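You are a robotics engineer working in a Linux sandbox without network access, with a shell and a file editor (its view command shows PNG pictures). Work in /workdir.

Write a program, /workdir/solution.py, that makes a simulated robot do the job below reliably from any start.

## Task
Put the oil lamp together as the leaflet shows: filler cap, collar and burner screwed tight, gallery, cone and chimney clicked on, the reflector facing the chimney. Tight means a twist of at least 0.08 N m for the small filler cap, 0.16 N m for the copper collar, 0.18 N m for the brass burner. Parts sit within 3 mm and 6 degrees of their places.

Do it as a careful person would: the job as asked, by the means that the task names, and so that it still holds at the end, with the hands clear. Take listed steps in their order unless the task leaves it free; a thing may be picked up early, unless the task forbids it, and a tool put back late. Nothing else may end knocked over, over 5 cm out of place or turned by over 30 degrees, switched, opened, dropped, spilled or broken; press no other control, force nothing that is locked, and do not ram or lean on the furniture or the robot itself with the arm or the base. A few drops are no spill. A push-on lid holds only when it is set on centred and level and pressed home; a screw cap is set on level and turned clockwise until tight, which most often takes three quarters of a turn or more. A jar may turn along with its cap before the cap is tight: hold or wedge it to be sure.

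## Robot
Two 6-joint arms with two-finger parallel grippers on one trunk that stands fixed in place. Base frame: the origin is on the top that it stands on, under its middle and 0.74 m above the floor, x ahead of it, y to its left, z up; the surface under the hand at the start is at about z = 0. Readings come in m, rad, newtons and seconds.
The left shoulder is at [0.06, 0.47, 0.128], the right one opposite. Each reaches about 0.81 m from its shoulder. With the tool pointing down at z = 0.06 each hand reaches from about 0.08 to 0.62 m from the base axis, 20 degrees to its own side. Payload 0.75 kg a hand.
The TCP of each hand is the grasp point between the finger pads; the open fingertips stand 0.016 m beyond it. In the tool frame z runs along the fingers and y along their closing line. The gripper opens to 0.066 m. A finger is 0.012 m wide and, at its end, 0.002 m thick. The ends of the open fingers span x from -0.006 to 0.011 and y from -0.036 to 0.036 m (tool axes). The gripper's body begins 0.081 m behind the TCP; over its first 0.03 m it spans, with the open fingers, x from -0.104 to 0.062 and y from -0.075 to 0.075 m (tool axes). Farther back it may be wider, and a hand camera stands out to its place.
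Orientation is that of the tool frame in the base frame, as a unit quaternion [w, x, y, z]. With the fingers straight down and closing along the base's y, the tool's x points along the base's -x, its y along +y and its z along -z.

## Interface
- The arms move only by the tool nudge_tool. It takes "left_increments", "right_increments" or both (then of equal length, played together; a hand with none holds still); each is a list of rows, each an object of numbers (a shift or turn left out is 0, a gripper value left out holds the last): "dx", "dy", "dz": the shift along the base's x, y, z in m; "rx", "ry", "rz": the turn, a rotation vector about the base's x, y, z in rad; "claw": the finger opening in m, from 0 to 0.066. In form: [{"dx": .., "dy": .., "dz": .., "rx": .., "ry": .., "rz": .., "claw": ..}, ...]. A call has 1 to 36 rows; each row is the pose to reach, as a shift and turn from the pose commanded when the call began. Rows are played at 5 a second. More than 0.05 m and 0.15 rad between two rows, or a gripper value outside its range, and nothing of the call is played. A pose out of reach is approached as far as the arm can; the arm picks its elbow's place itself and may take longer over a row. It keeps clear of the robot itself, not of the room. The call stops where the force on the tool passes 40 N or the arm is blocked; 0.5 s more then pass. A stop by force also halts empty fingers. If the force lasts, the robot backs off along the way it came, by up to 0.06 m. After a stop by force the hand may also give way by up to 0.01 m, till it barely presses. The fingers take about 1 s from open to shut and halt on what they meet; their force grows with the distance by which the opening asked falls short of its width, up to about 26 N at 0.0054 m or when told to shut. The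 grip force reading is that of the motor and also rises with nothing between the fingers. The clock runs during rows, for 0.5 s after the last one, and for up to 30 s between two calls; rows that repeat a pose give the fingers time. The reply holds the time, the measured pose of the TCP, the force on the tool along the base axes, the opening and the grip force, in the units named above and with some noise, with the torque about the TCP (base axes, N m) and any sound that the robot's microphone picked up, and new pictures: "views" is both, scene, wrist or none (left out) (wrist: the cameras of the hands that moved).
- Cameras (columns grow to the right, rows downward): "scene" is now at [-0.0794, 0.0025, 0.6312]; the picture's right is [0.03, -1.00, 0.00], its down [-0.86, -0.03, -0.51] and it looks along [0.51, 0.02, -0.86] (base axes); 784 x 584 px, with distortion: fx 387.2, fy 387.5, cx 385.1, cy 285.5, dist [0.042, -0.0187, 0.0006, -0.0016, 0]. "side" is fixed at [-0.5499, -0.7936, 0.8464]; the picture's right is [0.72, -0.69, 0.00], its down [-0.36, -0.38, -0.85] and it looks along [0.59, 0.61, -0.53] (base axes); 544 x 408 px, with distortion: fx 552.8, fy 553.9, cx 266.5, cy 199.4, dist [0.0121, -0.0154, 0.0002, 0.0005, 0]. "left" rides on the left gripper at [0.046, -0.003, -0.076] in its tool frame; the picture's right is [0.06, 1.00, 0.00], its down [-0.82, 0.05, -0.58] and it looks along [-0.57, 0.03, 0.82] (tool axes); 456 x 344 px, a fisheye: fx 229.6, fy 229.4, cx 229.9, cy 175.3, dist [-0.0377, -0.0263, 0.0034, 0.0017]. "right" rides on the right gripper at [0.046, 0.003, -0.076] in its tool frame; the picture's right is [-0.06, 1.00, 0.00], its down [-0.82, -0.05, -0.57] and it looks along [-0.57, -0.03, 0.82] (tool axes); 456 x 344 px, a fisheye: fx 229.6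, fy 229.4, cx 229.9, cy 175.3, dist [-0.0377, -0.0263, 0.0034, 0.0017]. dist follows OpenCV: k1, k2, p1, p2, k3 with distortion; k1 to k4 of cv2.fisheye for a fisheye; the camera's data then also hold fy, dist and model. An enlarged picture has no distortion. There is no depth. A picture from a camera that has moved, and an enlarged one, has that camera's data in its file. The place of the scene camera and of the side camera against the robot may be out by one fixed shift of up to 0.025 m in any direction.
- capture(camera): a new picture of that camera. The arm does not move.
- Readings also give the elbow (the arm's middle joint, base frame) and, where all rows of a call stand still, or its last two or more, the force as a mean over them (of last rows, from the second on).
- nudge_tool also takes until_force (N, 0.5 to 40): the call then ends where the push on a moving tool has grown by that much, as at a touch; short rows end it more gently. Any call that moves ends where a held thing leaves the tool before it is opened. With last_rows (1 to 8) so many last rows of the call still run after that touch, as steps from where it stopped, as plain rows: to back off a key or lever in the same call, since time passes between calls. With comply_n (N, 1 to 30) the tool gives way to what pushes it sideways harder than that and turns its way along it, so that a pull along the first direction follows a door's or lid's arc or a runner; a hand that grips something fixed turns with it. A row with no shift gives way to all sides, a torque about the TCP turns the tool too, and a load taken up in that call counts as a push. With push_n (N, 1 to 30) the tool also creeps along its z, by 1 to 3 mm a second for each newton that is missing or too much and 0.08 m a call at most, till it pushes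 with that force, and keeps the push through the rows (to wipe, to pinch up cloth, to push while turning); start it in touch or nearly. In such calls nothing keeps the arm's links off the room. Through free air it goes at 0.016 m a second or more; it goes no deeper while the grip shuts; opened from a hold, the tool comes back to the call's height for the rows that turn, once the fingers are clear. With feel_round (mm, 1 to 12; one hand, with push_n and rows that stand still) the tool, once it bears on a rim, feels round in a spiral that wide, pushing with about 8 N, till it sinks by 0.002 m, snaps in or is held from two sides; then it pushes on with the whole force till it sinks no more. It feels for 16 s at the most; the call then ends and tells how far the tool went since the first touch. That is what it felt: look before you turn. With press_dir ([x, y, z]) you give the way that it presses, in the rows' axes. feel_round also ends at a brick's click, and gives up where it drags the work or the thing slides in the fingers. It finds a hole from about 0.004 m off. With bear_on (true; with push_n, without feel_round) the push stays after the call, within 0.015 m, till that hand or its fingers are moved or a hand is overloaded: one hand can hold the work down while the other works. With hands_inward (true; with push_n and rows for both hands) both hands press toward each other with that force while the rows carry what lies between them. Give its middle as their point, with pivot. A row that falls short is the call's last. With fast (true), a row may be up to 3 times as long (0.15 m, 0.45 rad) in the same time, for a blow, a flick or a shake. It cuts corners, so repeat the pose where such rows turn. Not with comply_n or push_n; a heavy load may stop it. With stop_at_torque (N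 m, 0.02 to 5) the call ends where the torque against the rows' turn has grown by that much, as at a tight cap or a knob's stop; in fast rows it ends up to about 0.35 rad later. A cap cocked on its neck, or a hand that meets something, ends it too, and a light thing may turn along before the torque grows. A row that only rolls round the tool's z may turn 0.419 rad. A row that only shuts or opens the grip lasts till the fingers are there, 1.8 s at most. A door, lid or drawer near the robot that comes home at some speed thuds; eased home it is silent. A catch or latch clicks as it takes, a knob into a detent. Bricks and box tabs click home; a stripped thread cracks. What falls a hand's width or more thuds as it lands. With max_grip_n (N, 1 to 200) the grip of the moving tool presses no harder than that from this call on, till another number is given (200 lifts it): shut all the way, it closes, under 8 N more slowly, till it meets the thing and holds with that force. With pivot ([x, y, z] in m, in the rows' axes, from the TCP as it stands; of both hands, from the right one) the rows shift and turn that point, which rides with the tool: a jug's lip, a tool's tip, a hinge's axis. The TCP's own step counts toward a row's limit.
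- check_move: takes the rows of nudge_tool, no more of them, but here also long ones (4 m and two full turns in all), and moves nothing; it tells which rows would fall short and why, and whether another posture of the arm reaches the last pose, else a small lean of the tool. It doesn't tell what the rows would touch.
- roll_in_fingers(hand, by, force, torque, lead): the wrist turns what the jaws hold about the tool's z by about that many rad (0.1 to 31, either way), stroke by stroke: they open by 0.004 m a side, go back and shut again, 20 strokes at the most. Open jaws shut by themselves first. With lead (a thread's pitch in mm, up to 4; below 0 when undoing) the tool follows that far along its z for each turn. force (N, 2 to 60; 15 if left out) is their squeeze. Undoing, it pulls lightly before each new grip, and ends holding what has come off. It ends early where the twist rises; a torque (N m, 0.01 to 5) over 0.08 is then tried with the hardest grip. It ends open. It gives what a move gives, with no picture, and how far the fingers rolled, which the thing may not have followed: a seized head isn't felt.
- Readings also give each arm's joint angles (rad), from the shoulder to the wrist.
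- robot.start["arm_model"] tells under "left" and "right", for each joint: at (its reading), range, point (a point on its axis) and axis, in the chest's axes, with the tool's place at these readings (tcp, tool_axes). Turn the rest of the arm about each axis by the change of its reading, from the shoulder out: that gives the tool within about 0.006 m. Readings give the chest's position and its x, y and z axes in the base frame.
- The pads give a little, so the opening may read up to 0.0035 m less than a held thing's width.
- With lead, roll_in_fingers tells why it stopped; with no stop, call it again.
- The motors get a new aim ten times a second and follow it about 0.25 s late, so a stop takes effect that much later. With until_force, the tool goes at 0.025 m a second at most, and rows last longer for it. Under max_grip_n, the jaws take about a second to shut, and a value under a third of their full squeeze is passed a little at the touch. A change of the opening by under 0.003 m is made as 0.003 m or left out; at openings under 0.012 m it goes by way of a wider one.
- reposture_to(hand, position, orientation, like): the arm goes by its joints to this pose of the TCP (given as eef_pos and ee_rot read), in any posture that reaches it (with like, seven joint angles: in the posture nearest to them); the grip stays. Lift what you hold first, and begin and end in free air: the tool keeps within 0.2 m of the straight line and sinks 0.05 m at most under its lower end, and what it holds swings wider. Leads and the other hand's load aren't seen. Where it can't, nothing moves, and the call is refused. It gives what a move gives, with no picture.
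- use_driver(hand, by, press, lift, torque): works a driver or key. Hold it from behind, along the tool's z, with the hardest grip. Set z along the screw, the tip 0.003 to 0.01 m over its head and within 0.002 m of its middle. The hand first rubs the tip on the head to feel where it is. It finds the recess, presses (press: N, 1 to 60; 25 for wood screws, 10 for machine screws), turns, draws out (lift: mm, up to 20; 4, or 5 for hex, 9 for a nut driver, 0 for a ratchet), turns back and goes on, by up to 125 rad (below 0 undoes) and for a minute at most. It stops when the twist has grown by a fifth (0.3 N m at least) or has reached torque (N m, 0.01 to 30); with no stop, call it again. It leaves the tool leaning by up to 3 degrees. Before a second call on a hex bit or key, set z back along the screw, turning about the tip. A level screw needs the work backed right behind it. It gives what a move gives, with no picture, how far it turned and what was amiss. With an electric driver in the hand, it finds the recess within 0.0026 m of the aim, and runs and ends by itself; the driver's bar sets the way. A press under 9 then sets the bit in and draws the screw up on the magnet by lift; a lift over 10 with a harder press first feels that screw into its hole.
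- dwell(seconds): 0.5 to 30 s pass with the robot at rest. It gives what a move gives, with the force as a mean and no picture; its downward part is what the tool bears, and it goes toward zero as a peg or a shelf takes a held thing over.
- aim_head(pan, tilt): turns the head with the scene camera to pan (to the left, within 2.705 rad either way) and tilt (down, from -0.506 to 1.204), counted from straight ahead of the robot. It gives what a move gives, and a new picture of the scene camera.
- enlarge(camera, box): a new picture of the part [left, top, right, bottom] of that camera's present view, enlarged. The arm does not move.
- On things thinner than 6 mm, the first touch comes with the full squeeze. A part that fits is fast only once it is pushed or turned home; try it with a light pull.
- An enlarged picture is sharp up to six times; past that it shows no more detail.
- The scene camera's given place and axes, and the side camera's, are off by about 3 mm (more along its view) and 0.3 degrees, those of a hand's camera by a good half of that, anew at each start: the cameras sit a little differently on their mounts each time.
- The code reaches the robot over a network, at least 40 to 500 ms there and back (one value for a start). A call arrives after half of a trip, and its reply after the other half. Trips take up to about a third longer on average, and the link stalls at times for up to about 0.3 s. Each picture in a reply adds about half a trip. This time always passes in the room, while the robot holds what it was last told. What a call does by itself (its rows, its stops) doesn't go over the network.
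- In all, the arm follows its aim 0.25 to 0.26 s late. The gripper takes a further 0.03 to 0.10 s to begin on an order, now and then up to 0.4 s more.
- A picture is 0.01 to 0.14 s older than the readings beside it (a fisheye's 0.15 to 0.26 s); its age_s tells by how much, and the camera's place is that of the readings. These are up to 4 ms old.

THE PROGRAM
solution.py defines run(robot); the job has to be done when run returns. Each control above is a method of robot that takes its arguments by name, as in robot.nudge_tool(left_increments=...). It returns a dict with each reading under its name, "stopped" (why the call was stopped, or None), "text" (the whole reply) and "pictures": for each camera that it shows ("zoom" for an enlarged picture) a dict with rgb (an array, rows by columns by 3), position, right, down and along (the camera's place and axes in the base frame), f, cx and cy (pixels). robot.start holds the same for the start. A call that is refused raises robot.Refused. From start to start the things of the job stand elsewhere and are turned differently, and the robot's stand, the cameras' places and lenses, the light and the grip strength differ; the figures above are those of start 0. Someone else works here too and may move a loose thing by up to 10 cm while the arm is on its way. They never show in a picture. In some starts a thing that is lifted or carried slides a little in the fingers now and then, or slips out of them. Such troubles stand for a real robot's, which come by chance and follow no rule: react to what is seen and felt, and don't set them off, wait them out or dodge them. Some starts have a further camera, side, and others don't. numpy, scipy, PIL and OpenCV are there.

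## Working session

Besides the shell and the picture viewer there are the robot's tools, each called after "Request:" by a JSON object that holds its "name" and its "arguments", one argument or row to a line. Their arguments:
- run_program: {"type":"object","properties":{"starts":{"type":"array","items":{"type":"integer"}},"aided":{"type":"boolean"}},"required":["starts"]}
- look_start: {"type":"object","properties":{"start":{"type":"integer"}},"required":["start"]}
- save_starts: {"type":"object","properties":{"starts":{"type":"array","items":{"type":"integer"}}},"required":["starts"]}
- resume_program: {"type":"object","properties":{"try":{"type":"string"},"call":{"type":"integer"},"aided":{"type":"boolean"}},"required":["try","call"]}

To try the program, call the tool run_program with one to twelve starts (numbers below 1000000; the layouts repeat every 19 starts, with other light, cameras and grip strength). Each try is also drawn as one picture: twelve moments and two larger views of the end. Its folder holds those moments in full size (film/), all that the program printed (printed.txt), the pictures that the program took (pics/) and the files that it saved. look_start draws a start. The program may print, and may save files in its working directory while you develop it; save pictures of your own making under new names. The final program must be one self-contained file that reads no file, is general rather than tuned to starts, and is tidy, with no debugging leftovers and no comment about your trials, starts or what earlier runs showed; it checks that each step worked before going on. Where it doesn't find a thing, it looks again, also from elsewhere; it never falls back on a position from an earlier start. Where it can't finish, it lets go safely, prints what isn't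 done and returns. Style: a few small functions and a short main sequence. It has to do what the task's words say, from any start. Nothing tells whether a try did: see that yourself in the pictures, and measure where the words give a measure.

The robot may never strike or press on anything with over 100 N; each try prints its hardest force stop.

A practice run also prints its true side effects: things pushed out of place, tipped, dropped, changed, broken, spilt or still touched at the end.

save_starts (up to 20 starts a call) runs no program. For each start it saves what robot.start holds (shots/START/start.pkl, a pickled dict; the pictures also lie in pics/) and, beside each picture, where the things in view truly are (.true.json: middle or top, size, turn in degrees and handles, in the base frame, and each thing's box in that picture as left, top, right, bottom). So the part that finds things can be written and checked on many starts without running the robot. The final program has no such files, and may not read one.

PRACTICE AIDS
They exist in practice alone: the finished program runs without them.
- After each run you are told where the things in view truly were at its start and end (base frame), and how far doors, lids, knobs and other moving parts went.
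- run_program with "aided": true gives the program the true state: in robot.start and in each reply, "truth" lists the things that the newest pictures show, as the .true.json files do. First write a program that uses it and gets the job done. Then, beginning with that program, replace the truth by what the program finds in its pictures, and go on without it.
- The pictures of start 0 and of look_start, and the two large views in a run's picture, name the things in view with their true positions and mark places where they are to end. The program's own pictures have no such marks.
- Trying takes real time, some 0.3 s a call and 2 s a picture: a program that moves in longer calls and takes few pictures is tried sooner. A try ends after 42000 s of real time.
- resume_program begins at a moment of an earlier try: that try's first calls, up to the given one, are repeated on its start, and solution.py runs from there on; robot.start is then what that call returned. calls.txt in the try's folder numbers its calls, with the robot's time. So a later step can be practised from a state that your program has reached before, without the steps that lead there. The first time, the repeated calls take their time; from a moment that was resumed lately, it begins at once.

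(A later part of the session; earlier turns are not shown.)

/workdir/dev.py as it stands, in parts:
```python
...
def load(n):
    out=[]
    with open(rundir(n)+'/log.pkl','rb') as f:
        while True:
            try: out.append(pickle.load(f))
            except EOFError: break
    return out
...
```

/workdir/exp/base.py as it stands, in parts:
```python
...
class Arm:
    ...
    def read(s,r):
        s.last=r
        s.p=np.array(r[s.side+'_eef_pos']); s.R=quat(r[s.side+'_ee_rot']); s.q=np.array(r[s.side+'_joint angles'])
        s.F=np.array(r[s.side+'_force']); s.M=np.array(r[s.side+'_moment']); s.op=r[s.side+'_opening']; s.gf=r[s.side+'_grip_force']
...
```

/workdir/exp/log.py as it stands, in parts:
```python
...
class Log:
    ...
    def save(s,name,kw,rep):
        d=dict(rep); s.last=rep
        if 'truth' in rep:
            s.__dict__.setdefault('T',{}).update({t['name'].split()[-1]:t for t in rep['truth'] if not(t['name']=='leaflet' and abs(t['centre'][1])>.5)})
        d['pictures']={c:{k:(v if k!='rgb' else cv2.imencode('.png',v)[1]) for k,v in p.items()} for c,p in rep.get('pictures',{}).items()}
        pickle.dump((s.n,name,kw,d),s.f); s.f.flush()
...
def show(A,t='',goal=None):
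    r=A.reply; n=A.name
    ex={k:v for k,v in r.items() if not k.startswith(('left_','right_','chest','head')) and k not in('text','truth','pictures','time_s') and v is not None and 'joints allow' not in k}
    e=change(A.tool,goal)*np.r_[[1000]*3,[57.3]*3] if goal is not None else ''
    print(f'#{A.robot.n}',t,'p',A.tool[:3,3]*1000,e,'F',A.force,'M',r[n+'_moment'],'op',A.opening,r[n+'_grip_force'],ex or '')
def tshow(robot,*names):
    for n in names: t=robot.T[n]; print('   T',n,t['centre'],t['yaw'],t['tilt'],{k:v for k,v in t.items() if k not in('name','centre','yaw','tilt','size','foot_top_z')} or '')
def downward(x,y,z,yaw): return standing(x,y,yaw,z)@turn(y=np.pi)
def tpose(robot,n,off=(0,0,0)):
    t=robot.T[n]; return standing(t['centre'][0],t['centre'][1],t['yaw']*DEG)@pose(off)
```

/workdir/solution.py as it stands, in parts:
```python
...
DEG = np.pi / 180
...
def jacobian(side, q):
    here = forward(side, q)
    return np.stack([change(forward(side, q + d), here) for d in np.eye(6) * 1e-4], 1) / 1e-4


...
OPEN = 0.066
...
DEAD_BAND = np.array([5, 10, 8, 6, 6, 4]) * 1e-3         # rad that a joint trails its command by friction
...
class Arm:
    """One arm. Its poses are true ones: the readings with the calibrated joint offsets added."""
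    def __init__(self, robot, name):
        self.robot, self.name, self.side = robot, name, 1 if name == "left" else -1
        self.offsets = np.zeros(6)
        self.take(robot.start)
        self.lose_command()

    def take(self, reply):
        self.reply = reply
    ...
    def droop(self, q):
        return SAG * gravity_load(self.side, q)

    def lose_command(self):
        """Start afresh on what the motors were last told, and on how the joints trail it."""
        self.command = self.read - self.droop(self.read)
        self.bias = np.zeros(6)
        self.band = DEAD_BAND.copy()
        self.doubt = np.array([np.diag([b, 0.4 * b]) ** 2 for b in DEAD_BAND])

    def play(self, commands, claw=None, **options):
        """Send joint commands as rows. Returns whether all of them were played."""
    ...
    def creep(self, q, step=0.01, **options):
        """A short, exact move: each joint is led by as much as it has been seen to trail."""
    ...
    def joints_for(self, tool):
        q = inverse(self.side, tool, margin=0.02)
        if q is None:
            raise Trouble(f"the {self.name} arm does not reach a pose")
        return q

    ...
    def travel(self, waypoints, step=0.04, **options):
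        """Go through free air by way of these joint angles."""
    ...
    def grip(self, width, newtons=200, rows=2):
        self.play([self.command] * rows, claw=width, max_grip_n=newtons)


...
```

View /workdir/start0/pics/000_scene.png

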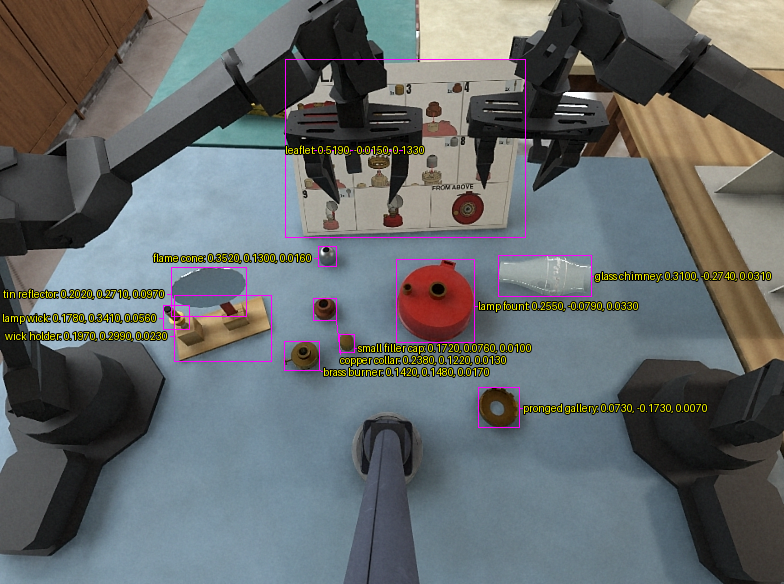

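```bash
cd /workdir; cat > t1.py <<'E'
import pickle,numpy as np
T=pickle.load(open('truth0.pkl','rb'))
for s in range(19):
    t=T[s]; o=f'{s:2d} '
    for n in ['fount','cap','collar','wick','burner','gallery','cone','chimney','reflector']:
        c=np.array(t[n]['centre'][:2]); dl=np.hypot(*(c-[.06,.47])); dr=np.hypot(*(c-[.06,-.47]))
        o+=f'{n[:3]} {dl*100:.0f}/{dr*100:.0f} '
    print(o, 'fount',t['fount']['centre'][:2],t['fount']['yaw'],'leaf',t['leaflet']['centre'][:2],t['leaflet']['yaw'])
print(T[0]['fount'],T[0]['wick'],T[0]['chimney'],T[0]['reflector'],T[0]['holder'],T[0]['leaflet'])
E
python t1.py; ls runs/008_start11 runs/008_start11/film; ls v | head -50
```

```text
 0 fou 58/44 cap 41/56 col 39/62 wic 17/82 bur 33/62 gal 64/30 con 45/67 chi 78/32 ref 24/75  fount [0.255, -0.079] -109.0 leaf [0.519, -0.015] -85.0
 1 fou 40/57 cap 26/72 col 18/89 wic 28/83 bur 43/63 gal 52/55 con 67/28 chi 63/40 ref 33/77  fount [0.161, 0.088] -124.0 leaf [0.492, 0.126] -94.0
 2 fou 42/58 cap 57/53 col 25/70 wic 26/87 bur 74/29 gal 61/36 con 65/41 chi 88/38 ref 30/80  fount [0.216, 0.084] -7.0 leaf [0.535, 0.038] -78.0
 3 fou 53/47 cap 31/66 col 27/73 wic 35/72 bur 60/35 gal 75/30 con 72/22 chi 79/39 ref 40/65  fount [0.236, -0.032] -129.0 leaf [0.568, -0.128] -100.0
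 4 fou 52/56 cap 28/67 col 43/71 wic 27/80 bur 72/22 gal 84/19 con 54/43 chi 75/37 ref 28/73  fount [0.321, 0.023] -66.0 leaf [0.589, -0.006] -86.0
 5 fou 45/55 cap 21/73 col 38/82 wic 20/81 bur 60/36 gal 85/41 con 51/63 chi 72/32 ref 27/76  fount [0.234, 0.051] -109.0 leaf [0.551, 0.107] -91.0
 6 fou 44/56 cap 41/53 col 23/71 wic 31/87 bur 64/31 gal 63/37 con 61/46 chi 83/31 ref 33/79  fount [0.233, 0.065] 15.0 leaf [0.514, -0.014] -82.0
 7 fou 56/56 cap 20/84 col 43/89 wic 31/78 bur 66/36 gal 51/46 con 73/52 chi 77/28 ref 35/71  fount [0.36, 0.0] 23.0 leaf [0.628, 0.079] -86.0
 8 fou 59/47 cap 18/82 col 30/79 wic 36/70 bur 59/35 gal 85/15 con 63/32 chi 86/32 ref 42/63  fount [0.295, -0.066] -74.0 leaf [0.566, -0.103] -98.0
 9 fou 46/64 cap 30/65 col 21/73 wic 35/90 bur 67/49 gal 56/44 con 67/35 chi 79/36 ref 39/84  fount [0.334, 0.103] -48.0 leaf [0.602, -0.006] -96.0
10 fou 50/51 cap 16/78 col 30/64 wic 29/81 bur 65/29 gal 66/32 con 77/20 chi 75/39 ref 32/73  fount [0.247, 0.004] -60.0 leaf [0.497, 0.129] -101.0
11 fou 54/48 cap 42/53 col 26/72 wic 28/80 bur 72/31 gal 80/15 con 56/38 chi 87/38 ref 33/72  fount [0.26, -0.036] -40.0 leaf [0.565, 0.062] -71.0
12 fou 55/58 cap 45/49 col 45/54 wic 29/82 bur 85/39 gal 71/31 con 64/32 chi 71/49 ref 31/74  fount [0.376, 0.021] -15.0 leaf [0.639, -0.024] -93.0
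13 fou 51/44 cap 34/63 col 48/62 wic 23/80 bur 55/50 gal 63/43 con 65/29 chi 75/23 ref 28/72  fount [0.147, -0.036] -83.0 leaf [0.51, -0.072] -95.0
14 fou 54/56 cap 22/78 col 33/74 wic 39/83 bur 83/39 gal 55/43 con 78/46 chi 80/25 ref 43/76  fount [0.341, 0.011] 149.0 leaf [0.617, -0.012] -90.0
15 fou 43/66 cap 58/54 col 24/71 wic 25/87 bur 56/48 gal 68/28 con 73/34 chi 73/44 ref 31/81  fount [0.326, 0.13] 69.0 leaf [0.573, 0.029] -98.0
16 fou 54/44 cap 19/76 col 33/69 wic 24/89 bur 51/62 gal 76/41 con 30/64 chi 75/21 ref 23/83  fount [0.195, -0.048] -44.0 leaf [0.537, 0.055] -88.0
17 fou 50/54 cap 51/84 col 27/70 wic 29/82 bur 66/45 gal 62/33 con 66/53 chi 78/34 ref 35/75  fount [0.28, 0.024] -75.0 leaf [0.585, -0.051] -97.0
18 fou 60/49 cap 56/43 col 44/51 wic 43/70 bur 82/24 gal 71/32 con 88/35 chi 72/22 ref 47/63  fount [0.339, -0.063] 90.0 leaf [0.586, -0.046] -93.0
{'name': 'lamp fount', 'centre': [0.255, -0.079, 0.033], 'size': [0.138, 0.147, 0.066], 'yaw': -109.0, 'tilt': 0, 'foot_top_z': [0.0, 0.066], 'box': [396, 259, 474, 342]} {'name': 'lamp wick', 'centre': [0.178, 0.341, 0.056], 'size': [0.022, 0.022, 0.101], 'yaw': -66.0, 'tilt': 0, 'foot_top_z': [0.005, 0.106], 'box': [163, 305, 189, 329]} {'name': 'glass chimney', 'centre': [0.31, -0.274, 0.031], 'size': [0.075, 0.075, 0.15], 'yaw': 11.0, 'tilt': 100, 'foot_top_z': [-0.03, 0.092], 'box': [498, 255, 591, 296]} {'name': 'tin reflector', 'centre': [0.202, 0.271, 0.097], 'size': [0.1, 0.013, 0.185], 'yaw': -66.0, 'tilt': 2, 'foot_top_z': [0.005, 0.19], 'box': [171, 267, 246, 316]} {'name': 'wick holder', 'centre': [0.197, 0.299, 0.023], 'size': [0.155, 0.072, 0.045], 'yaw': -66.0, 'tilt': 0, 'foot_top_z': [0.0, 0.045], 'box': [174, 295, 271, 361]} {'name': 'leaflet', 'centre': [0.519, -0.015, 0.133], 'size':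 [0.42, 0.193, 0.265], 'yaw': -85.0, 'tilt': 0, 'foot_top_z': [0.0, 0.265], 'box': [285, 59, 525, 237]}
runs/008_start11:
calls.txt
film
film.png
log.pkl
pics
printed.txt
solution.py

runs/008_start11/film:
00_0s.png
01_0s.png
02_6s.png
03_6s.png
04_6s.png
05_12s.png
06_12s.png
07_18s.png
08_18s.png
09_18s.png
10_22s.png
11_22s.png
a.png
b.png
m0.png
m1.png
m2.png
```

```bash
cd /workdir; python - <<'E'
import re
s=open('src/20_arm.py').read()
s=s.replace('''        self.take(robot.start)
        self.lose_command()
''','''        self.take(robot.start)
        self.lose_command()
        self.command = self.read - self.droop(self.read)
''').replace('''        self.command = self.read - self.droop(self.read)
        self.bias = np.zeros(6)''','''        self.command = self.read.copy()
        self.bias = np.zeros(6)''')
open('src/20_arm.py','w').write(s)
E
cat >> exp/log.py <<'E'
def go(A,T,t='',**kw):
    A.travel([A.joints_for(T)],**kw); show(A,t+' travel',T)
def st(A,T,t='',n=3,**kw):
    for i in range(n): A.creep(A.joints_for(T),**kw)
    show(A,t+' creep',T)
def tr(robot,*names):
    robot.capture(camera='scene'); tshow(robot,*names)
def setup(robot):
    robot=Log(robot); R=Arm(robot,'right'); L=Arm(robot,'left')
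    L.offsets=np.array([-1.05,0.04,-0.12,1.05,1.87,-0.65])*DEG; R.offsets=np.array([-1.25,0.32,0.02,1.45,1.54,-5.58])*DEG
    return robot,L,R
E
cat > exp/e6.py <<'E'
def run(robot):
    robot,L,R=setup(robot)
    R.travel([R.joints_for(downward(.26,-.5,.28,0))])
    tr(robot,'fount')
    F=tpose(robot,'fount',(0,-.0047,0)); x,y=F[:2,3]
    go(L,downward(x,y,.13,-1.2)); st(L,downward(x,y,.10,-1.2),n=2); st(L,downward(x,y,.070,-1.2),n=2)
    L.play([L.command]*3); show(L,'hold')
    L.grip(0); show(L,'grip'); tr(robot,'fount')
    for z in (.073,.076,.08,.085,.09):
        st(L,downward(x,y,z,-1.2),n=1); L.play([L.command]*3); show(L,'hold'); tr(robot,'fount')
    robot.capture(camera='left')
    st(L,downward(x,y,.072,-1.2),n=1); L.grip(OPEN); st(L,downward(x,y,.070,-1.2),n=2); L.grip(0); show(L,'grip'); tr(robot,'fount')
    for k in range(1,5):
        st(L,downward(x-.01*k,y+.025*k,.071,-1.2-.25*k),n=1); tr(robot,'fount')
    L.grip(OPEN); show(L,'open'); x-=.04; y+=.1
    st(L,downward(x,y,.12,-2.2),n=1); go(L,downward(.26,.3,.28,-1.5)); tr(robot,'fount')
    # until_force on the table
    go(L,downward(.36,.2,.05,-1.2)); st(L,downward(.36,.2,.03,-1.2),n=2)
    T=downward(.36,.2,.0,-1.2); L.creep(L.joints_for(T),until_force=4); show(L,'until',T)
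    for i in range(2): L.play([L.command]*3); show(L,'hold',T)
    st(L,downward(.36,.2,.03,-1.2),n=1);st(L,downward(.36,.2,.03,-1.2),n=1); print(L.band*1000,L.bias*1000)
    go(L,downward(.36,.2,.1,-1.2))
E
cat src/*.py exp/log.py exp/e6.py > solution.py
```

```text
(no output)
```

Request:
{"name": "run_program", "arguments": {
  "starts": [11],
  "aided": true
}}

```text
start 11: the program ran to its end; ended at 74 s after 53 calls; force stops 0; side effects: none; picture: runs/009_start11/film.png
truly, at the start (base frame, m): lamp fount middle [0.26, -0.036, 0.033], turned -40.0 degrees; lamp wick middle [0.281, 0.294, 0.056], turned -90.0 degrees; tin reflector middle [0.274, 0.22, 0.097], turned -90.0 degrees; small filler cap middle [0.129, 0.054, 0.01], turned -78.0 degrees; copper collar middle [0.181, 0.237, 0.013], turned 47.0 degrees; brass burner middle [0.249, -0.224, 0.017], turned 128.0 degrees; pronged gallery middle [0.126, -0.332, 0.007], turned -157.0 degrees; flame cone middle [0.113, -0.089, 0.016], turned 127.0 degrees; glass chimney middle [0.408, -0.323, 0.031], turned -92.0 degrees; leaflet middle [0.565, 0.062, 0.133], turned -71.0 degrees; wick holder middle [0.281, 0.248, 0.023], turned -90.0 degrees
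truly, at the end (base frame, m): lamp fount middle [0.222, 0.057, 0.033], turned -103.0 degrees; lamp wick middle [0.281, 0.294, 0.056], turned -90.0 degrees; tin reflector middle [0.274, 0.22, 0.097], turned -90.0 degrees; small filler cap middle [0.129, 0.054, 0.01], turned -78.0 degrees; copper collar middle [0.181, 0.237, 0.013], turned 47.0 degrees; brass burner middle [0.249, -0.224, 0.017], turned 128.0 degrees; pronged gallery middle [0.126, -0.332, 0.007], turned -157.0 degrees; flame cone middle [0.113, -0.089, 0.016], turned 127.0 degrees; glass chimney middle [0.408, -0.323, 0.031], turned -92.0 degrees; wick holder middle [0.281, 0.248, 0.023], turned -90.0 degrees; leaflet middle [0.565, 0.062, 0.133], turned -71.0 degrees
.26  0.05 -0.1 ] F [ 3.1 -8.4 -3.1] M [0.09, 0.01, 0.04] op 0.0275 30.0 
   T fount [0.25, -0.016, 0.033] -61.0 0 
#35  creep p [237.42  11.8   71.9 ] [ 0.45  1.4   0.9  -0.18 -0.35  0.63] F [ 3.3 -8.1 -3.2] M [-0.02, 0.17, 0.13] op 0.0275 30.4 
   T fount [0.242, 0.012, 0.033] -74.0 0 
#37  creep p [226.06  31.99  71.59] [-0.92 -3.41  0.59 -0.36  0.01 -0.05] F [ 2.1 -8.3 -3.4] M [0.07, 0.2, 0.07] op 0.0275 29.8 
   T fount [0.231, 0.031, 0.033] -89.0 0 
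#39  creep p [216.95  58.45  71.88] [-0.03 -1.95  0.88 -0.52 -0.24 -0.25] F [ 1.7 -7.9 -2.5] M [0.13, 0.14, 0.1] op 0.0275 29.3 
   T fount [0.222, 0.057, 0.034] -103.0 0 
#41 open p [218.31  60.03  73.27]  F [ 1.49 -4.14 -1.54] M [-0.11, 0.0, 0.03] op 0.0655 0.0 
#42  creep p [216.01  65.61 119.6 ] [-0.97  5.21 -0.4   0.24 -0.06 -0.22] F [ 0.5 -1.2 -2.8] M [-0.08, -0.03, 0.0] op 0.0655 0.1 
#43  travel p [262.48 296.43 279.01] [ 2.48 -3.57 -0.99  0.23  0.08 -0.48] F [ 2.2 -2.1  1.9] M [-0.09, -0.06, 0.02] op 0.0655 0.1 
   T fount [0.222, 0.057, 0.033] -103.0 0 
#45  travel p [364.07 200.6   56.26] [ 4.07  0.6   6.26 -0.25 -0.47 -0.27] F [ 0.3 -0.7  1.7] M [0.05, 0.06, -0.03] op 0.0655 0.0 
#47  creep p [360.08 201.17  33.3 ] [ 0.08  1.17  3.3   0.06 -0.31  0.24] F [ 3.5 -2.9 -1.6] M [0.06, 0.13, 0.07] op 0.0655 0.0 
#48 until p [360.48 198.5   16.68] [ 0.48 -1.5  16.68  0.04 -0.02 -0.46] F [ 0.7 -0.8  0.7] M [-0.11, -0.02, 0.04] op 0.0653 0.0 {'stopped': "stopped in row 4 (left hand): the force on the tool changed by as much as was asked; the commanded pose now lies on the row's line, as far along as the tool got", 'stopped in row 4 (left hand)': "the force on the tool changed by as much as was asked; the commanded pose now lies on the row's line, as far along as the tool got"}
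#49 hold p [360.36 198.61  16.71] [ 0.36 -1.39 16.71  0.09  0.04 -0.46] F [ 1.97 -1.47  0.65] M [-0.06, -0.04, 0.01] op 0.0653 0.0 
#50 hold p [360.36 198.61  16.71] [ 0.36 -1.39 16.71  0.09  0.04 -0.46] F [ 2.34 -2.02  0.34] M [-0.08, -0.04, 0.04] op 0.0653 0.1 
#51  creep p [363.04 200.35  36.89] [ 3.04  0.35  6.89 -0.03 -0.06  0.01] F [ 0.7  0.3 -3. ] M [-0.06, -0.12, -0.04] op 0.0655 0.0 
#52  creep p [360.32 197.95  33.78] [ 0.32 -2.05  3.78 -0.32 -0.26 -0.01] F [ 0.3 -0.6  1.2] M [0.07, 0.05, -0.02] op 0.0655 0.0 
[ 3.15 11.97  8.18  6.    4.94  4.53] [  3.16   9.18  16.23   0.   -20.87   3.1 ]
#53  travel p [357.29 200.95  93.27] [-2.71  0.95 -6.73  0.53  0.68 -0.12] F [-0.6 -0.1 -2.8] M [-0.08, -0.12, 0.02] op 0.0655 0.0
```

```bash
cd /workdir; head -32 runs/009_start11/printed.txt
```

```text
   T fount [0.26, -0.036, 0.033] -40.0 0 
#3  travel p [257.96 -41.05 139.27] [ 0.98 -1.45  9.27 -0.85 -0.68 -0.01] F [ 0.6 -1.5  1.5] M [0.13, 0.0, -0.02] op 0.0661 0.1 
#5  creep p [254.96 -40.31 100.56] [-2.01 -0.71  0.56  0.28  0.05 -0.2 ] F [-2.3  8.1 -2.5] M [-0.07, -0.08, -0.01] op 0.0661 0.0 
#7  creep p [257.87 -39.33  69.13] [ 0.89  0.27 -0.87  0.12  0.18  0.2 ] F [ 2.7 -5.8  1.4] M [0.11, -0.01, 0.0] op 0.0661 0.1 
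#8 hold p [257.87 -39.33  69.13]  F [ 2.44 -6.1   0.51] M [0.06, -0.04, -0.03] op 0.0661 0.1 
#9 grip p [257.49 -39.71  70.29]  F [ 0.49 -1.78  0.99] M [-0.13, -0.22, 0.08] op 0.0283 30.0 
   T fount [0.26, -0.036, 0.033] -41.0 0 
#11  creep p [257.4 -39.6  70.3] [ 0.42 -0.   -2.7  -0.05 -0.17  0.7 ] F [-1.9  6.1 -0.7] M [-0.2, 0.18, 0.16] op 0.0283 29.2 
#12 hold p [257.4 -39.6  70.3]  F [-1.95  5.52  0.01] M [-0.18, 0.23, 0.14] op 0.0283 30.0 
   T fount [0.26, -0.036, 0.033] -41.0 0 
#14  creep p [254.94 -38.32  74.71] [-2.04  1.28 -1.29  0.77  0.37 -0.08] F [-0.9  0.4 -6.9] M [0.02, -0.02, -0.02] op 0.0275 30.0 
#15 hold p [254.94 -38.32  74.71]  F [-0.06  0.15 -5.82] M [0.05, -0.05, 0.01] op 0.0275 29.9 
   T fount [0.258, -0.036, 0.037] -47.0 0 
#17  creep p [256.5  -41.15  78.91] [-0.48 -1.55 -1.09 -0.02  0.12 -0.24] F [-2.3  4.2 -7.3] M [-0.08, -0.05, 0.02] op 0.0275 30.5 
#18 hold p [256.5  -41.15  78.91]  F [-1.59  3.83 -7.23] M [-0.09, -0.06, -0.03] op 0.0275 30.4 
   T fount [0.26, -0.039, 0.041] -47.0 1 
#20  creep p [257.86 -38.74  79.15] [ 0.88  0.86 -5.85  0.49  0.16  0.03] F [ 0.7 -1.8 -6.8] M [-0.11, 0.0, 0.0] op 0.0275 30.5 
#21 hold p [257.86 -38.63  79.25]  F [ 0.94 -1.78 -6.78] M [-0.12, -0.03, 0.02] op 0.0275 30.1 
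   T fount [0.261, -0.036, 0.041] -47.0 1 
#23  creep p [255.22 -36.51  80.65] [-1.76  3.09 -9.35  1.3   0.16  0.13] F [ 1.9 -2.5 -8.1] M [-0.14, -0.01, 0.0] op 0.0275 29.9 
#24 hold p [255.22 -36.52  80.74]  F [ 1.   -2.47 -8.55] M [-0.1, 0.04, -0.03] op 0.0275 30.4 
   T fount [0.258, -0.033, 0.043] -47.0 1 
#27  creep p [256.39 -39.32  72.57] [-0.59  0.28  0.57 -0.41 -0.21  0.08] F [  3.5 -11.4  -5.8] M [0.09, 0.0, -0.02] op 0.0275 30.1 
#30  creep p [257.61 -40.83  72.46] [ 0.63 -1.23  2.46 -0.55 -0.14 -0.03] F [-1.5  4.2 -1. ] M [-0.01, -0.05, 0.03] op 0.0655 0.0 
#31 grip p [257.31 -40.62  71.98]  F [-1.77  4.05  0.13] M [-0.13, -0.24, 0.01] op 0.0275 30.2 
   T fount [0.26, -0.038, 0.033] -46.0 0 
#33  creep p [246.07 -17.04  71.41] [-0.9  -2.44  0.41 -0.26  0.05 -0.1 ] F [ 3.1 -8.4 -3.1] M [0.09, 0.01, 0.04] op 0.0275 30.0 
   T fount [0.25, -0.016, 0.033] -61.0 0 
#35  creep p [237.42  11.8   71.9 ] [ 0.45  1.4   0.9  -0.18 -0.35  0.63] F [ 3.3 -8.1 -3.2] M [-0.02, 0.17, 0.13] op 0.0275 30.4 
   T fount [0.242, 0.012, 0.033] -74.0 0 
#37  creep p [226.06  31.99  71.59] [-0.92 -3.41  0.59 -0.36  0.01 -0.05] F [ 2.1 -8.3 -3.4] M [0.07, 0.2, 0.07] op 0.0275 29.8 
   T fount [0.231, 0.031, 0.033] -89.0 0 
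```

```bash
cd /workdir; cat > exp/e7.py <<'E'
def run(robot):
    robot,L,R=setup(robot)
    rng=np.random.default_rng(0)
    R.travel([R.joints_for(downward(.26,-.5,.28,0))])
    designs={'A':(np.linspace(2.0,.5,10),1),'B':(np.linspace(1.6,.5,8),2),'C':(np.linspace(1.5,.5,16),2),'D':(np.linspace(2.2,.7,24),1)}
    for A,T in ((L,downward(.22,.02,.14,-1.2)),(R,downward(.25,-.22,.1,.9))):
        go(A,T); c=A.command.copy()
        for name,(amp,rep) in designs.items():
            res=[];Fs=[]
            for k in range(6):
                d=rng.normal(size=6)*.02; e=rng.normal(size=6)*.004
                A.play([c+d]*2)
                rows=[c+e]+[c+e+DEAD_BAND*a*(-1)**i for i,a in enumerate(amp) for _ in range(rep)]+[c+e]*2
                A.play(rows); res.append(A.read-c-e); Fs.append(A.force)
            res=np.array(res); J=jacobian(A.side,A.read)
            print(A.name,name,'mean',res.mean(0)*1000,'sd',res.std(0)*1000,'xyz sd',(res@J.T).std(0)*1000,'F',np.mean(Fs,0),np.std(Fs,0))
        print('droop',A.droop(A.read)*1000)
        A.travel([A.joints_for(downward(.26,.5*A.side,.28,0))])
E
cat src/*.py exp/log.py exp/e7.py > solution.py
```

```text
(no output)
```

Request:
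{"name": "run_program", "arguments": {
  "starts": [11,3]
}}

```text
start 11: the program ran to its end; ended at 346 s after 101 calls; force stops 0; side effects: none; picture: runs/010_start11/film.png
truly, at the start (base frame, m): lamp fount middle [0.26, -0.036, 0.033], turned -40.0 degrees; lamp wick middle [0.281, 0.294, 0.056], turned -90.0 degrees; tin reflector middle [0.274, 0.22, 0.097], turned -90.0 degrees; small filler cap middle [0.129, 0.054, 0.01], turned -78.0 degrees; copper collar middle [0.181, 0.237, 0.013], turned 47.0 degrees; brass burner middle [0.249, -0.224, 0.017], turned 128.0 degrees; pronged gallery middle [0.126, -0.332, 0.007], turned -157.0 degrees; flame cone middle [0.113, -0.089, 0.016], turned 127.0 degrees; glass chimney middle [0.408, -0.323, 0.031], turned -92.0 degrees; leaflet middle [0.565, 0.062, 0.133], turned -71.0 degrees; wick holder middle [0.281, 0.248, 0.023], turned -90.0 degrees
truly, at the end (base frame, m): lamp fount middle [0.26, -0.036, 0.033], turned -40.0 degrees; lamp wick middle [0.281, 0.294, 0.056], turned -90.0 degrees; tin reflector middle [0.274, 0.22, 0.097], turned -90.0 degrees; small filler cap middle [0.129, 0.054, 0.01], turned -78.0 degrees; copper collar middle [0.181, 0.237, 0.013], turned 47.0 degrees; brass burner middle [0.249, -0.224, 0.017], turned 128.0 degrees; pronged gallery middle [0.126, -0.332, 0.007], turned -157.0 degrees; flame cone middle [0.113, -0.089, 0.016], turned 127.0 degrees; glass chimney middle [0.408, -0.323, 0.031], turned -92.0 degrees; wick holder middle [0.281, 0.248, 0.023], turned -90.0 degrees
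#2  travel p [222.45  18.64 133.42] [ 2.45 -1.36 -6.58  0.7  -0.04  0.16] F [ 2.6 -7.3  0.2] M [0.11, 0.04, -0.02] op 0.0661 0.1 
left A mean [ 2.04 31.65  3.84 -6.61 -3.65  1.49] sd [1.38 2.2  6.2  0.66 3.94 1.42] xyz sd [0.6  1.15 2.01 4.56 1.3  1.54] F [ 1.   -2.32 -0.18] [0.87 1.69 0.89]
left B mean [ 1.44 25.81 10.53 -6.11 -5.44  1.06] sd [1.   1.89 2.1  0.92 3.45 1.03] xyz sd [0.64 0.3  1.4  2.91 1.2  0.91] F [ 0.35 -1.68 -0.05] [1.08 2.3  1.22]
left C mean [ 1.19 27.3   7.36 -6.91 -3.98  0.46] sd [0.84 3.4  4.27 1.37 1.94 0.44] xyz sd [0.38 0.97 1.91 4.4  0.96 0.93] F [ 0.15 -0.73 -0.02] [1.21 3.7  1.28]
left D mean [ 1.15 24.95  9.09 -7.2  -3.91  0.44] sd [1.06 2.47 5.22 0.72 2.25 2.19] xyz sd [0.59 0.82 1.7  3.22 1.44 2.03] F [-0.12  0.5  -0.43] [0.58 2.69 0.89]
droop [ 0.   20.28 10.19  0.23  0.2   0.  ]
#52  travel p [ 251.23 -219.98   99.55] [ 1.23  0.02 -0.45  0.21 -0.35 -0.04] F [1.1 0.2 1.6] M [-0.07, 0.08, -0.04] op 0.0661 0.0 
right A mean [ 2.32 17.42 10.12 -5.75 -2.56  2.65] sd [2.38 1.02 2.63 0.86 2.2  3.31] xyz sd [0.53 0.77 0.8  1.16 1.24 3.19] F [ 0.5   0.47 -0.72] [1.05 1.02 0.64]
right B mean [ 1.93 15.43  9.93 -6.53 -4.85  4.74] sd [1.26 2.04 2.62 2.42 1.99 2.8 ] xyz sd [0.5  0.75 0.63 1.85 3.23 2.46] F [-0.48 -0.9  -0.22] [0.64 0.9  0.75]
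right C mean [ 1.57 16.41  9.41 -4.94 -3.41  2.57] sd [1.38 2.03 2.88 1.55 2.45 2.37] xyz sd [0.75 0.54 0.57 1.62 2.59 2.53] F [ 0.45  1.07 -0.42] [0.98 1.18 0.66]
right D mean [ 3.27 15.91  9.82 -5.24 -6.1   5.93] sd [2.61 1.3  1.83 1.22 1.21 2.05] xyz sd [0.91 0.47 0.72 2.31 1.8  2.39] F [ 0.42  0.35 -0.1 ] [0.65 1.14 0.74]
droop [ 0.   11.61  9.19  0.27  0.13  0.  ]

start 3: the program ran to its end; ended at 344 s after 101 calls; force stops 0; side effects: none; picture: runs/010_start3/film.png
truly, at the start (base frame, m): lamp fount middle [0.236, -0.032, 0.033], turned -129.0 degrees; lamp wick middle [0.3, 0.214, 0.056], turned -90.0 degrees; tin reflector middle [0.293, 0.14, 0.097], turned -90.0 degrees; small filler cap middle [0.185, 0.182, 0.01], turned 163.0 degrees; copper collar middle [0.204, 0.243, 0.013], turned -18.0 degrees; brass burner middle [-0.001, -0.124, 0.017], turned 149.0 degrees; pronged gallery middle [0.27, -0.252, 0.007], turned -78.0 degrees; flame cone middle [0.083, -0.249, 0.016], turned 136.0 degrees; glass chimney middle [0.38, -0.249, 0.031], turned -34.0 degrees; wick holder middle [0.3, 0.168, 0.023], turned -90.0 degrees; leaflet middle [0.568, -0.128, 0.133], turned -100.0 degrees
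truly, at the end (base frame, m): lamp fount middle [0.236, -0.032, 0.033], turned -129.0 degrees; lamp wick middle [0.295, 0.203, 0.056], turned -126.0 degrees; tin reflector middle [0.299, 0.133, 0.097], turned -81.0 degrees; small filler cap middle [0.185, 0.182, 0.01], turned 163.0 degrees; copper collar middle [0.204, 0.243, 0.013], turned -18.0 degrees; brass burner middle [-0.001, -0.124, 0.017], turned 149.0 degrees; pronged gallery middle [0.27, -0.252, 0.007], turned -78.0 degrees; flame cone middle [0.083, -0.249, 0.016], turned 136.0 degrees; glass chimney middle [0.38, -0.249, 0.031], turned -34.0 degrees; wick holder middle [0.303, 0.157, 0.023], turned -81.0 degrees
#2  travel p [222.08  18.04 144.26] [ 2.08 -1.96  4.26 -0.65 -0.5   0.22] F [-0.1  1.1  1.5] M [0.06, 0.02, -0.01] op 0.0659 0.1 
left A mean [ 1.21 27.28  2.85 -6.68  0.38  2.65] sd [1.65 2.89 4.09 1.44 3.38 3.93] xyz sd [0.74 0.35 1.78 1.61 1.83 2.52] F [ 0.2  -0.68  0.17] [0.46 2.64 0.33]
left B mean [ 2.12 24.16  7.81 -6.97 -4.37  3.72] sd [1.47 1.55 7.24 0.81 3.96 2.07] xyz sd [0.79 1.03 1.87 3.26 0.58 1.61] F [ 0.42 -0.9  -0.38] [0.92 2.01 0.79]
left C mean [ 2.85 24.99  9.35 -6.78 -3.37  3.12] sd [0.93 2.15 4.97 1.22 3.54 1.92] xyz sd [0.38 0.56 2.24 3.21 2.12 2.38] F [ 0.22 -0.42 -0.75] [0.65 2.26 1.  ]
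left D mean [ 2.98 24.01  8.1  -8.13 -4.01  3.28] sd [1.77 2.36 5.16 0.78 4.43 2.18] xyz sd [0.84 0.51 2.53 3.23 1.1  2.08] F [ 0.58 -1.03 -0.22] [1.31 2.31 0.77]
droop [ 0.   20.23 10.18  0.25  0.2   0.  ]
#52  travel p [ 249.31 -218.18  101.54] [-0.69  1.82  1.54  0.3  -0.39  0.  ] F [1.  0.1 1.7] M [-0.09, 0.06, 0.02] op 0.0659 0.1 
right A mean [ 1.7  20.46  7.02 -5.22 -1.93  5.32] sd [1.69 2.29 1.95 2.49 1.43 1.13] xyz sd [0.66 0.92 0.65 1.47 2.17 1.16] F [ 0.57  0.63 -0.55] [1.16 1.17 0.61]
right B mean [ 2.08 18.07  8.59 -5.27 -3.32  2.57] sd [3.36 3.38 3.15 1.6  1.43 4.08] xyz sd [0.81 0.98 1.01 2.83 2.   1.42] F [ 0.55  0.78 -0.18] [1.12 1.38 0.95]
right C mean [ 3.26 17.97 10.07 -6.67 -5.42  5.41] sd [1.53 1.5  2.3  1.45 1.67 3.17] xyz sd [0.5  0.38 0.3  1.11 0.99 2.61] F [ 0.68  1.02 -0.17] [1.08 1.58 0.53]
right D mean [ 2.49 16.62  9.35 -6.73 -2.49  5.77] sd [2.31 2.39 2.62 0.83 2.12 4.52] xyz sd [0.9  0.64 0.95 2.04 2.01 2.34] F [ 0.5   0.57 -0.53] [1.26 1.38 0.39]
droop [ 0.   11.59  9.17  0.25  0.1   0.  ]
```

```bash
cd /workdir; cat runs/010_start*/printed.txt
```

```text
#2  travel p [222.45  18.64 133.42] [ 2.45 -1.36 -6.58  0.7  -0.04  0.16] F [ 2.6 -7.3  0.2] M [0.11, 0.04, -0.02] op 0.0661 0.1 
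left A mean [ 2.04 31.65  3.84 -6.61 -3.65  1.49] sd [1.38 2.2  6.2  0.66 3.94 1.42] xyz sd [0.6  1.15 2.01 4.56 1.3  1.54] F [ 1.   -2.32 -0.18] [0.87 1.69 0.89]
left B mean [ 1.44 25.81 10.53 -6.11 -5.44  1.06] sd [1.   1.89 2.1  0.92 3.45 1.03] xyz sd [0.64 0.3  1.4  2.91 1.2  0.91] F [ 0.35 -1.68 -0.05] [1.08 2.3  1.22]
left C mean [ 1.19 27.3   7.36 -6.91 -3.98  0.46] sd [0.84 3.4  4.27 1.37 1.94 0.44] xyz sd [0.38 0.97 1.91 4.4  0.96 0.93] F [ 0.15 -0.73 -0.02] [1.21 3.7  1.28]
left D mean [ 1.15 24.95  9.09 -7.2  -3.91  0.44] sd [1.06 2.47 5.22 0.72 2.25 2.19] xyz sd [0.59 0.82 1.7  3.22 1.44 2.03] F [-0.12  0.5  -0.43] [0.58 2.69 0.89]
droop [ 0.   20.28 10.19  0.23  0.2   0.  ]
#52  travel p [ 251.23 -219.98   99.55] [ 1.23  0.02 -0.45  0.21 -0.35 -0.04] F [1.1 0.2 1.6] M [-0.07, 0.08, -0.04] op 0.0661 0.0 
right A mean [ 2.32 17.42 10.12 -5.75 -2.56  2.65] sd [2.38 1.02 2.63 0.86 2.2  3.31] xyz sd [0.53 0.77 0.8  1.16 1.24 3.19] F [ 0.5   0.47 -0.72] [1.05 1.02 0.64]
right B mean [ 1.93 15.43  9.93 -6.53 -4.85  4.74] sd [1.26 2.04 2.62 2.42 1.99 2.8 ] xyz sd [0.5  0.75 0.63 1.85 3.23 2.46] F [-0.48 -0.9  -0.22] [0.64 0.9  0.75]
right C mean [ 1.57 16.41  9.41 -4.94 -3.41  2.57] sd [1.38 2.03 2.88 1.55 2.45 2.37] xyz sd [0.75 0.54 0.57 1.62 2.59 2.53] F [ 0.45  1.07 -0.42] [0.98 1.18 0.66]
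right D mean [ 3.27 15.91  9.82 -5.24 -6.1   5.93] sd [2.61 1.3  1.83 1.22 1.21 2.05] xyz sd [0.91 0.47 0.72 2.31 1.8  2.39] F [ 0.42  0.35 -0.1 ] [0.65 1.14 0.74]
droop [ 0.   11.61  9.19  0.27  0.13  0.  ]
#2  travel p [222.08  18.04 144.26] [ 2.08 -1.96  4.26 -0.65 -0.5   0.22] F [-0.1  1.1  1.5] M [0.06, 0.02, -0.01] op 0.0659 0.1 
left A mean [ 1.21 27.28  2.85 -6.68  0.38  2.65] sd [1.65 2.89 4.09 1.44 3.38 3.93] xyz sd [0.74 0.35 1.78 1.61 1.83 2.52] F [ 0.2  -0.68  0.17] [0.46 2.64 0.33]
left B mean [ 2.12 24.16  7.81 -6.97 -4.37  3.72] sd [1.47 1.55 7.24 0.81 3.96 2.07] xyz sd [0.79 1.03 1.87 3.26 0.58 1.61] F [ 0.42 -0.9  -0.38] [0.92 2.01 0.79]
left C mean [ 2.85 24.99  9.35 -6.78 -3.37  3.12] sd [0.93 2.15 4.97 1.22 3.54 1.92] xyz sd [0.38 0.56 2.24 3.21 2.12 2.38] F [ 0.22 -0.42 -0.75] [0.65 2.26 1.  ]
left D mean [ 2.98 24.01  8.1  -8.13 -4.01  3.28] sd [1.77 2.36 5.16 0.78 4.43 2.18] xyz sd [0.84 0.51 2.53 3.23 1.1  2.08] F [ 0.58 -1.03 -0.22] [1.31 2.31 0.77]
droop [ 0.   20.23 10.18  0.25  0.2   0.  ]
#52  travel p [ 249.31 -218.18  101.54] [-0.69  1.82  1.54  0.3  -0.39  0.  ] F [1.  0.1 1.7] M [-0.09, 0.06, 0.02] op 0.0659 0.1 
right A mean [ 1.7  20.46  7.02 -5.22 -1.93  5.32] sd [1.69 2.29 1.95 2.49 1.43 1.13] xyz sd [0.66 0.92 0.65 1.47 2.17 1.16] F [ 0.57  0.63 -0.55] [1.16 1.17 0.61]
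right B mean [ 2.08 18.07  8.59 -5.27 -3.32  2.57] sd [3.36 3.38 3.15 1.6  1.43 4.08] xyz sd [0.81 0.98 1.01 2.83 2.   1.42] F [ 0.55  0.78 -0.18] [1.12 1.38 0.95]
right C mean [ 3.26 17.97 10.07 -6.67 -5.42  5.41] sd [1.53 1.5  2.3  1.45 1.67 3.17] xyz sd [0.5  0.38 0.3  1.11 0.99 2.61] F [ 0.68  1.02 -0.17] [1.08 1.58 0.53]
right D mean [ 2.49 16.62  9.35 -6.73 -2.49  5.77] sd [2.31 2.39 2.62 0.83 2.12 4.52] xyz sd [0.9  0.64 0.95 2.04 2.01 2.34] F [ 0.5   0.57 -0.53] [1.26 1.38 0.39]
droop [ 0.   11.59  9.17  0.25  0.1   0.  ]
```

```bash
cd /workdir; cat > exp/e7.py <<'E'
def run(robot):
    robot,L,R=setup(robot)
    R.travel([R.joints_for(downward(.26,-.5,.28,0))])
    A=L; go(A,downward(.22,.0,.14,-1.2)); c=A.command.copy(); out=[]
    s=np.array([1,2,2,1,1,1])*1e-3
    seq=list(range(0,16))+list(range(14,-16,-1))+list(range(-14,10))
    for sg in (np.ones(6),np.array([1,1,-1,-1,1,-1])):
      for k in seq:
        A.play([c+s*sg*k]*2); out.append(np.r_[s*sg*k,A.read-c,np.array(A.reply['left_joint angles'])[[0,1,3,4,5,6]]-c,A.force])
    np.save('st.npy',np.array(out))
    go(A,downward(.22,.0,.26,-1.2))
E
cat src/*.py exp/log.py exp/e7.py > solution.py
```

```text
(no output)
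```

Request:
{"name": "run_program", "arguments": {
  "starts": [11]
}}

```text
start 11: the program ran to its end; ended at 188 s after 143 calls; force stops 0; side effects: none; picture: runs/011_start11/film.png
truly, at the start (base frame, m): lamp fount middle [0.26, -0.036, 0.033], turned -40.0 degrees; lamp wick middle [0.281, 0.294, 0.056], turned -90.0 degrees; tin reflector middle [0.274, 0.22, 0.097], turned -90.0 degrees; small filler cap middle [0.129, 0.054, 0.01], turned -78.0 degrees; copper collar middle [0.181, 0.237, 0.013], turned 47.0 degrees; brass burner middle [0.249, -0.224, 0.017], turned 128.0 degrees; pronged gallery middle [0.126, -0.332, 0.007], turned -157.0 degrees; flame cone middle [0.113, -0.089, 0.016], turned 127.0 degrees; glass chimney middle [0.408, -0.323, 0.031], turned -92.0 degrees; leaflet middle [0.565, 0.062, 0.133], turned -71.0 degrees; wick holder middle [0.281, 0.248, 0.023], turned -90.0 degrees
truly, at the end (base frame, m): lamp fount middle [0.26, -0.036, 0.033], turned -40.0 degrees; lamp wick middle [0.281, 0.294, 0.056], turned -90.0 degrees; tin reflector middle [0.274, 0.22, 0.097], turned -90.0 degrees; small filler cap middle [0.129, 0.054, 0.01], turned -78.0 degrees; copper collar middle [0.181, 0.237, 0.013], turned 47.0 degrees; brass burner middle [0.249, -0.224, 0.017], turned 128.0 degrees; pronged gallery middle [0.126, -0.332, 0.007], turned -157.0 degrees; flame cone middle [0.113, -0.089, 0.016], turned 127.0 degrees; glass chimney middle [0.408, -0.323, 0.031], turned -92.0 degrees; wick holder middle [0.281, 0.248, 0.023], turned -90.0 degrees; leaflet middle [0.565, 0.062, 0.133], turned -71.0 degrees
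#2  travel p [221.74  -1.56 133.01] [ 1.74 -1.56 -6.99  0.74  0.09  0.06] F [ 2.6 -7.8  0.5] M [0.12, 0.03, -0.02] op 0.0661 0.1 
#143  travel p [219.96   1.82 263.38] [-0.04  1.82  3.38 -0.   -0.45 -0.32] F [-2.7  8.8 -2.4] M [-0.12, -0.06, 0.0] op 0.0661 0.0
```

```bash
cd /workdir; cat > t2.py <<'E'
import numpy as np,cv2
d=np.load('runs/011_start11/st.npy')*1000
im=np.full((660,1500,3),255,np.uint8)
for j in range(6):
    ox,oy=250+500*(j%3),165+330*(j//3); k=7 if j in(1,2) else 12
    y=d[:,6+j]-d[:,6+j].mean()
    for h,col in ((slice(0,70),(255,0,0)),(slice(70,140),(0,0,255))):
        p=np.stack([ox+d[h,j]*k,oy-y[h]*k*.8],1).astype(np.int32); cv2.polylines(im,[p],False,col,1,cv2.LINE_AA)
        for q in p: cv2.circle(im,tuple(map(int,q)),2,col,-1)
    cv2.line(im,(ox-180,oy+144),(ox+180,oy-144),(180,180,180)); cv2.putText(im,f'j{j} mean {d[:,6+j].mean():.1f} px/mrad {k}',(ox-240,oy-140),0,.5,(0,0,0))
cv2.imwrite('v/a.png',im)
E
python t2.py
```

```text
(no output)
```

View /workdir/v/a.png

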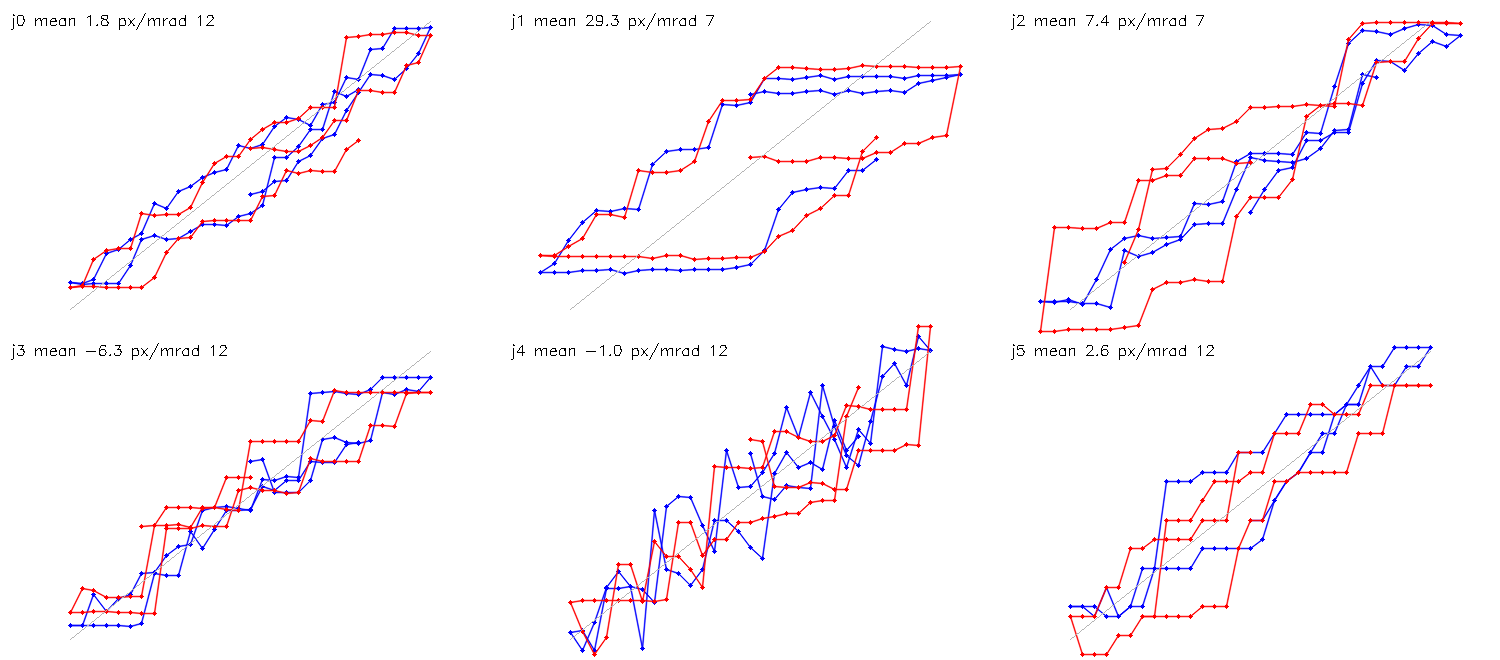

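```bash
cd /workdir; sed -i 's/A.play(\[c+s\*sg\*k\]\*2)/A.play([c+s*sg*k+np.r_[0,0,0,0,0,.05],c+s*sg*k,c+s*sg*k])/' exp/e7.py; cat src/*.py exp/log.py exp/e7.py > solution.py; sed -i 's/011_start11/012_start11/' t2.py
```

```text
(no output)
```

Request:
{"name": "run_program", "arguments": {
  "starts": [11]
}}

```text
start 11: the program ran to its end; ended at 217 s after 143 calls; force stops 0; side effects: none; picture: runs/012_start11/film.png
truly, at the start (base frame, m): lamp fount middle [0.26, -0.036, 0.033], turned -40.0 degrees; lamp wick middle [0.281, 0.294, 0.056], turned -90.0 degrees; tin reflector middle [0.274, 0.22, 0.097], turned -90.0 degrees; small filler cap middle [0.129, 0.054, 0.01], turned -78.0 degrees; copper collar middle [0.181, 0.237, 0.013], turned 47.0 degrees; brass burner middle [0.249, -0.224, 0.017], turned 128.0 degrees; pronged gallery middle [0.126, -0.332, 0.007], turned -157.0 degrees; flame cone middle [0.113, -0.089, 0.016], turned 127.0 degrees; glass chimney middle [0.408, -0.323, 0.031], turned -92.0 degrees; leaflet middle [0.565, 0.062, 0.133], turned -71.0 degrees; wick holder middle [0.281, 0.248, 0.023], turned -90.0 degrees
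truly, at the end (base frame, m): lamp fount middle [0.26, -0.036, 0.033], turned -40.0 degrees; lamp wick middle [0.281, 0.294, 0.056], turned -90.0 degrees; tin reflector middle [0.274, 0.22, 0.097], turned -90.0 degrees; small filler cap middle [0.129, 0.054, 0.01], turned -78.0 degrees; copper collar middle [0.181, 0.237, 0.013], turned 47.0 degrees; brass burner middle [0.249, -0.224, 0.017], turned 128.0 degrees; pronged gallery middle [0.126, -0.332, 0.007], turned -157.0 degrees; flame cone middle [0.113, -0.089, 0.016], turned 127.0 degrees; glass chimney middle [0.408, -0.323, 0.031], turned -92.0 degrees; wick holder middle [0.281, 0.248, 0.023], turned -90.0 degrees; leaflet middle [0.565, 0.062, 0.133], turned -71.0 degrees
#2  travel p [221.74  -1.56 133.01] [ 1.74 -1.56 -6.99  0.74  0.09  0.06] F [ 2.6 -7.8  0.5] M [0.12, 0.03, -0.02] op 0.0661 0.1 
#143  travel p [219.34   1.56 262.92] [-0.66  1.56  2.92 -0.44 -0.48 -0.29] F [-2.4  6.8 -5.3] M [-0.09, -0.1, -0.02] op 0.0661 0.0
```

```bash
cd /workdir; python t2.py
```

```text
(no output)
```

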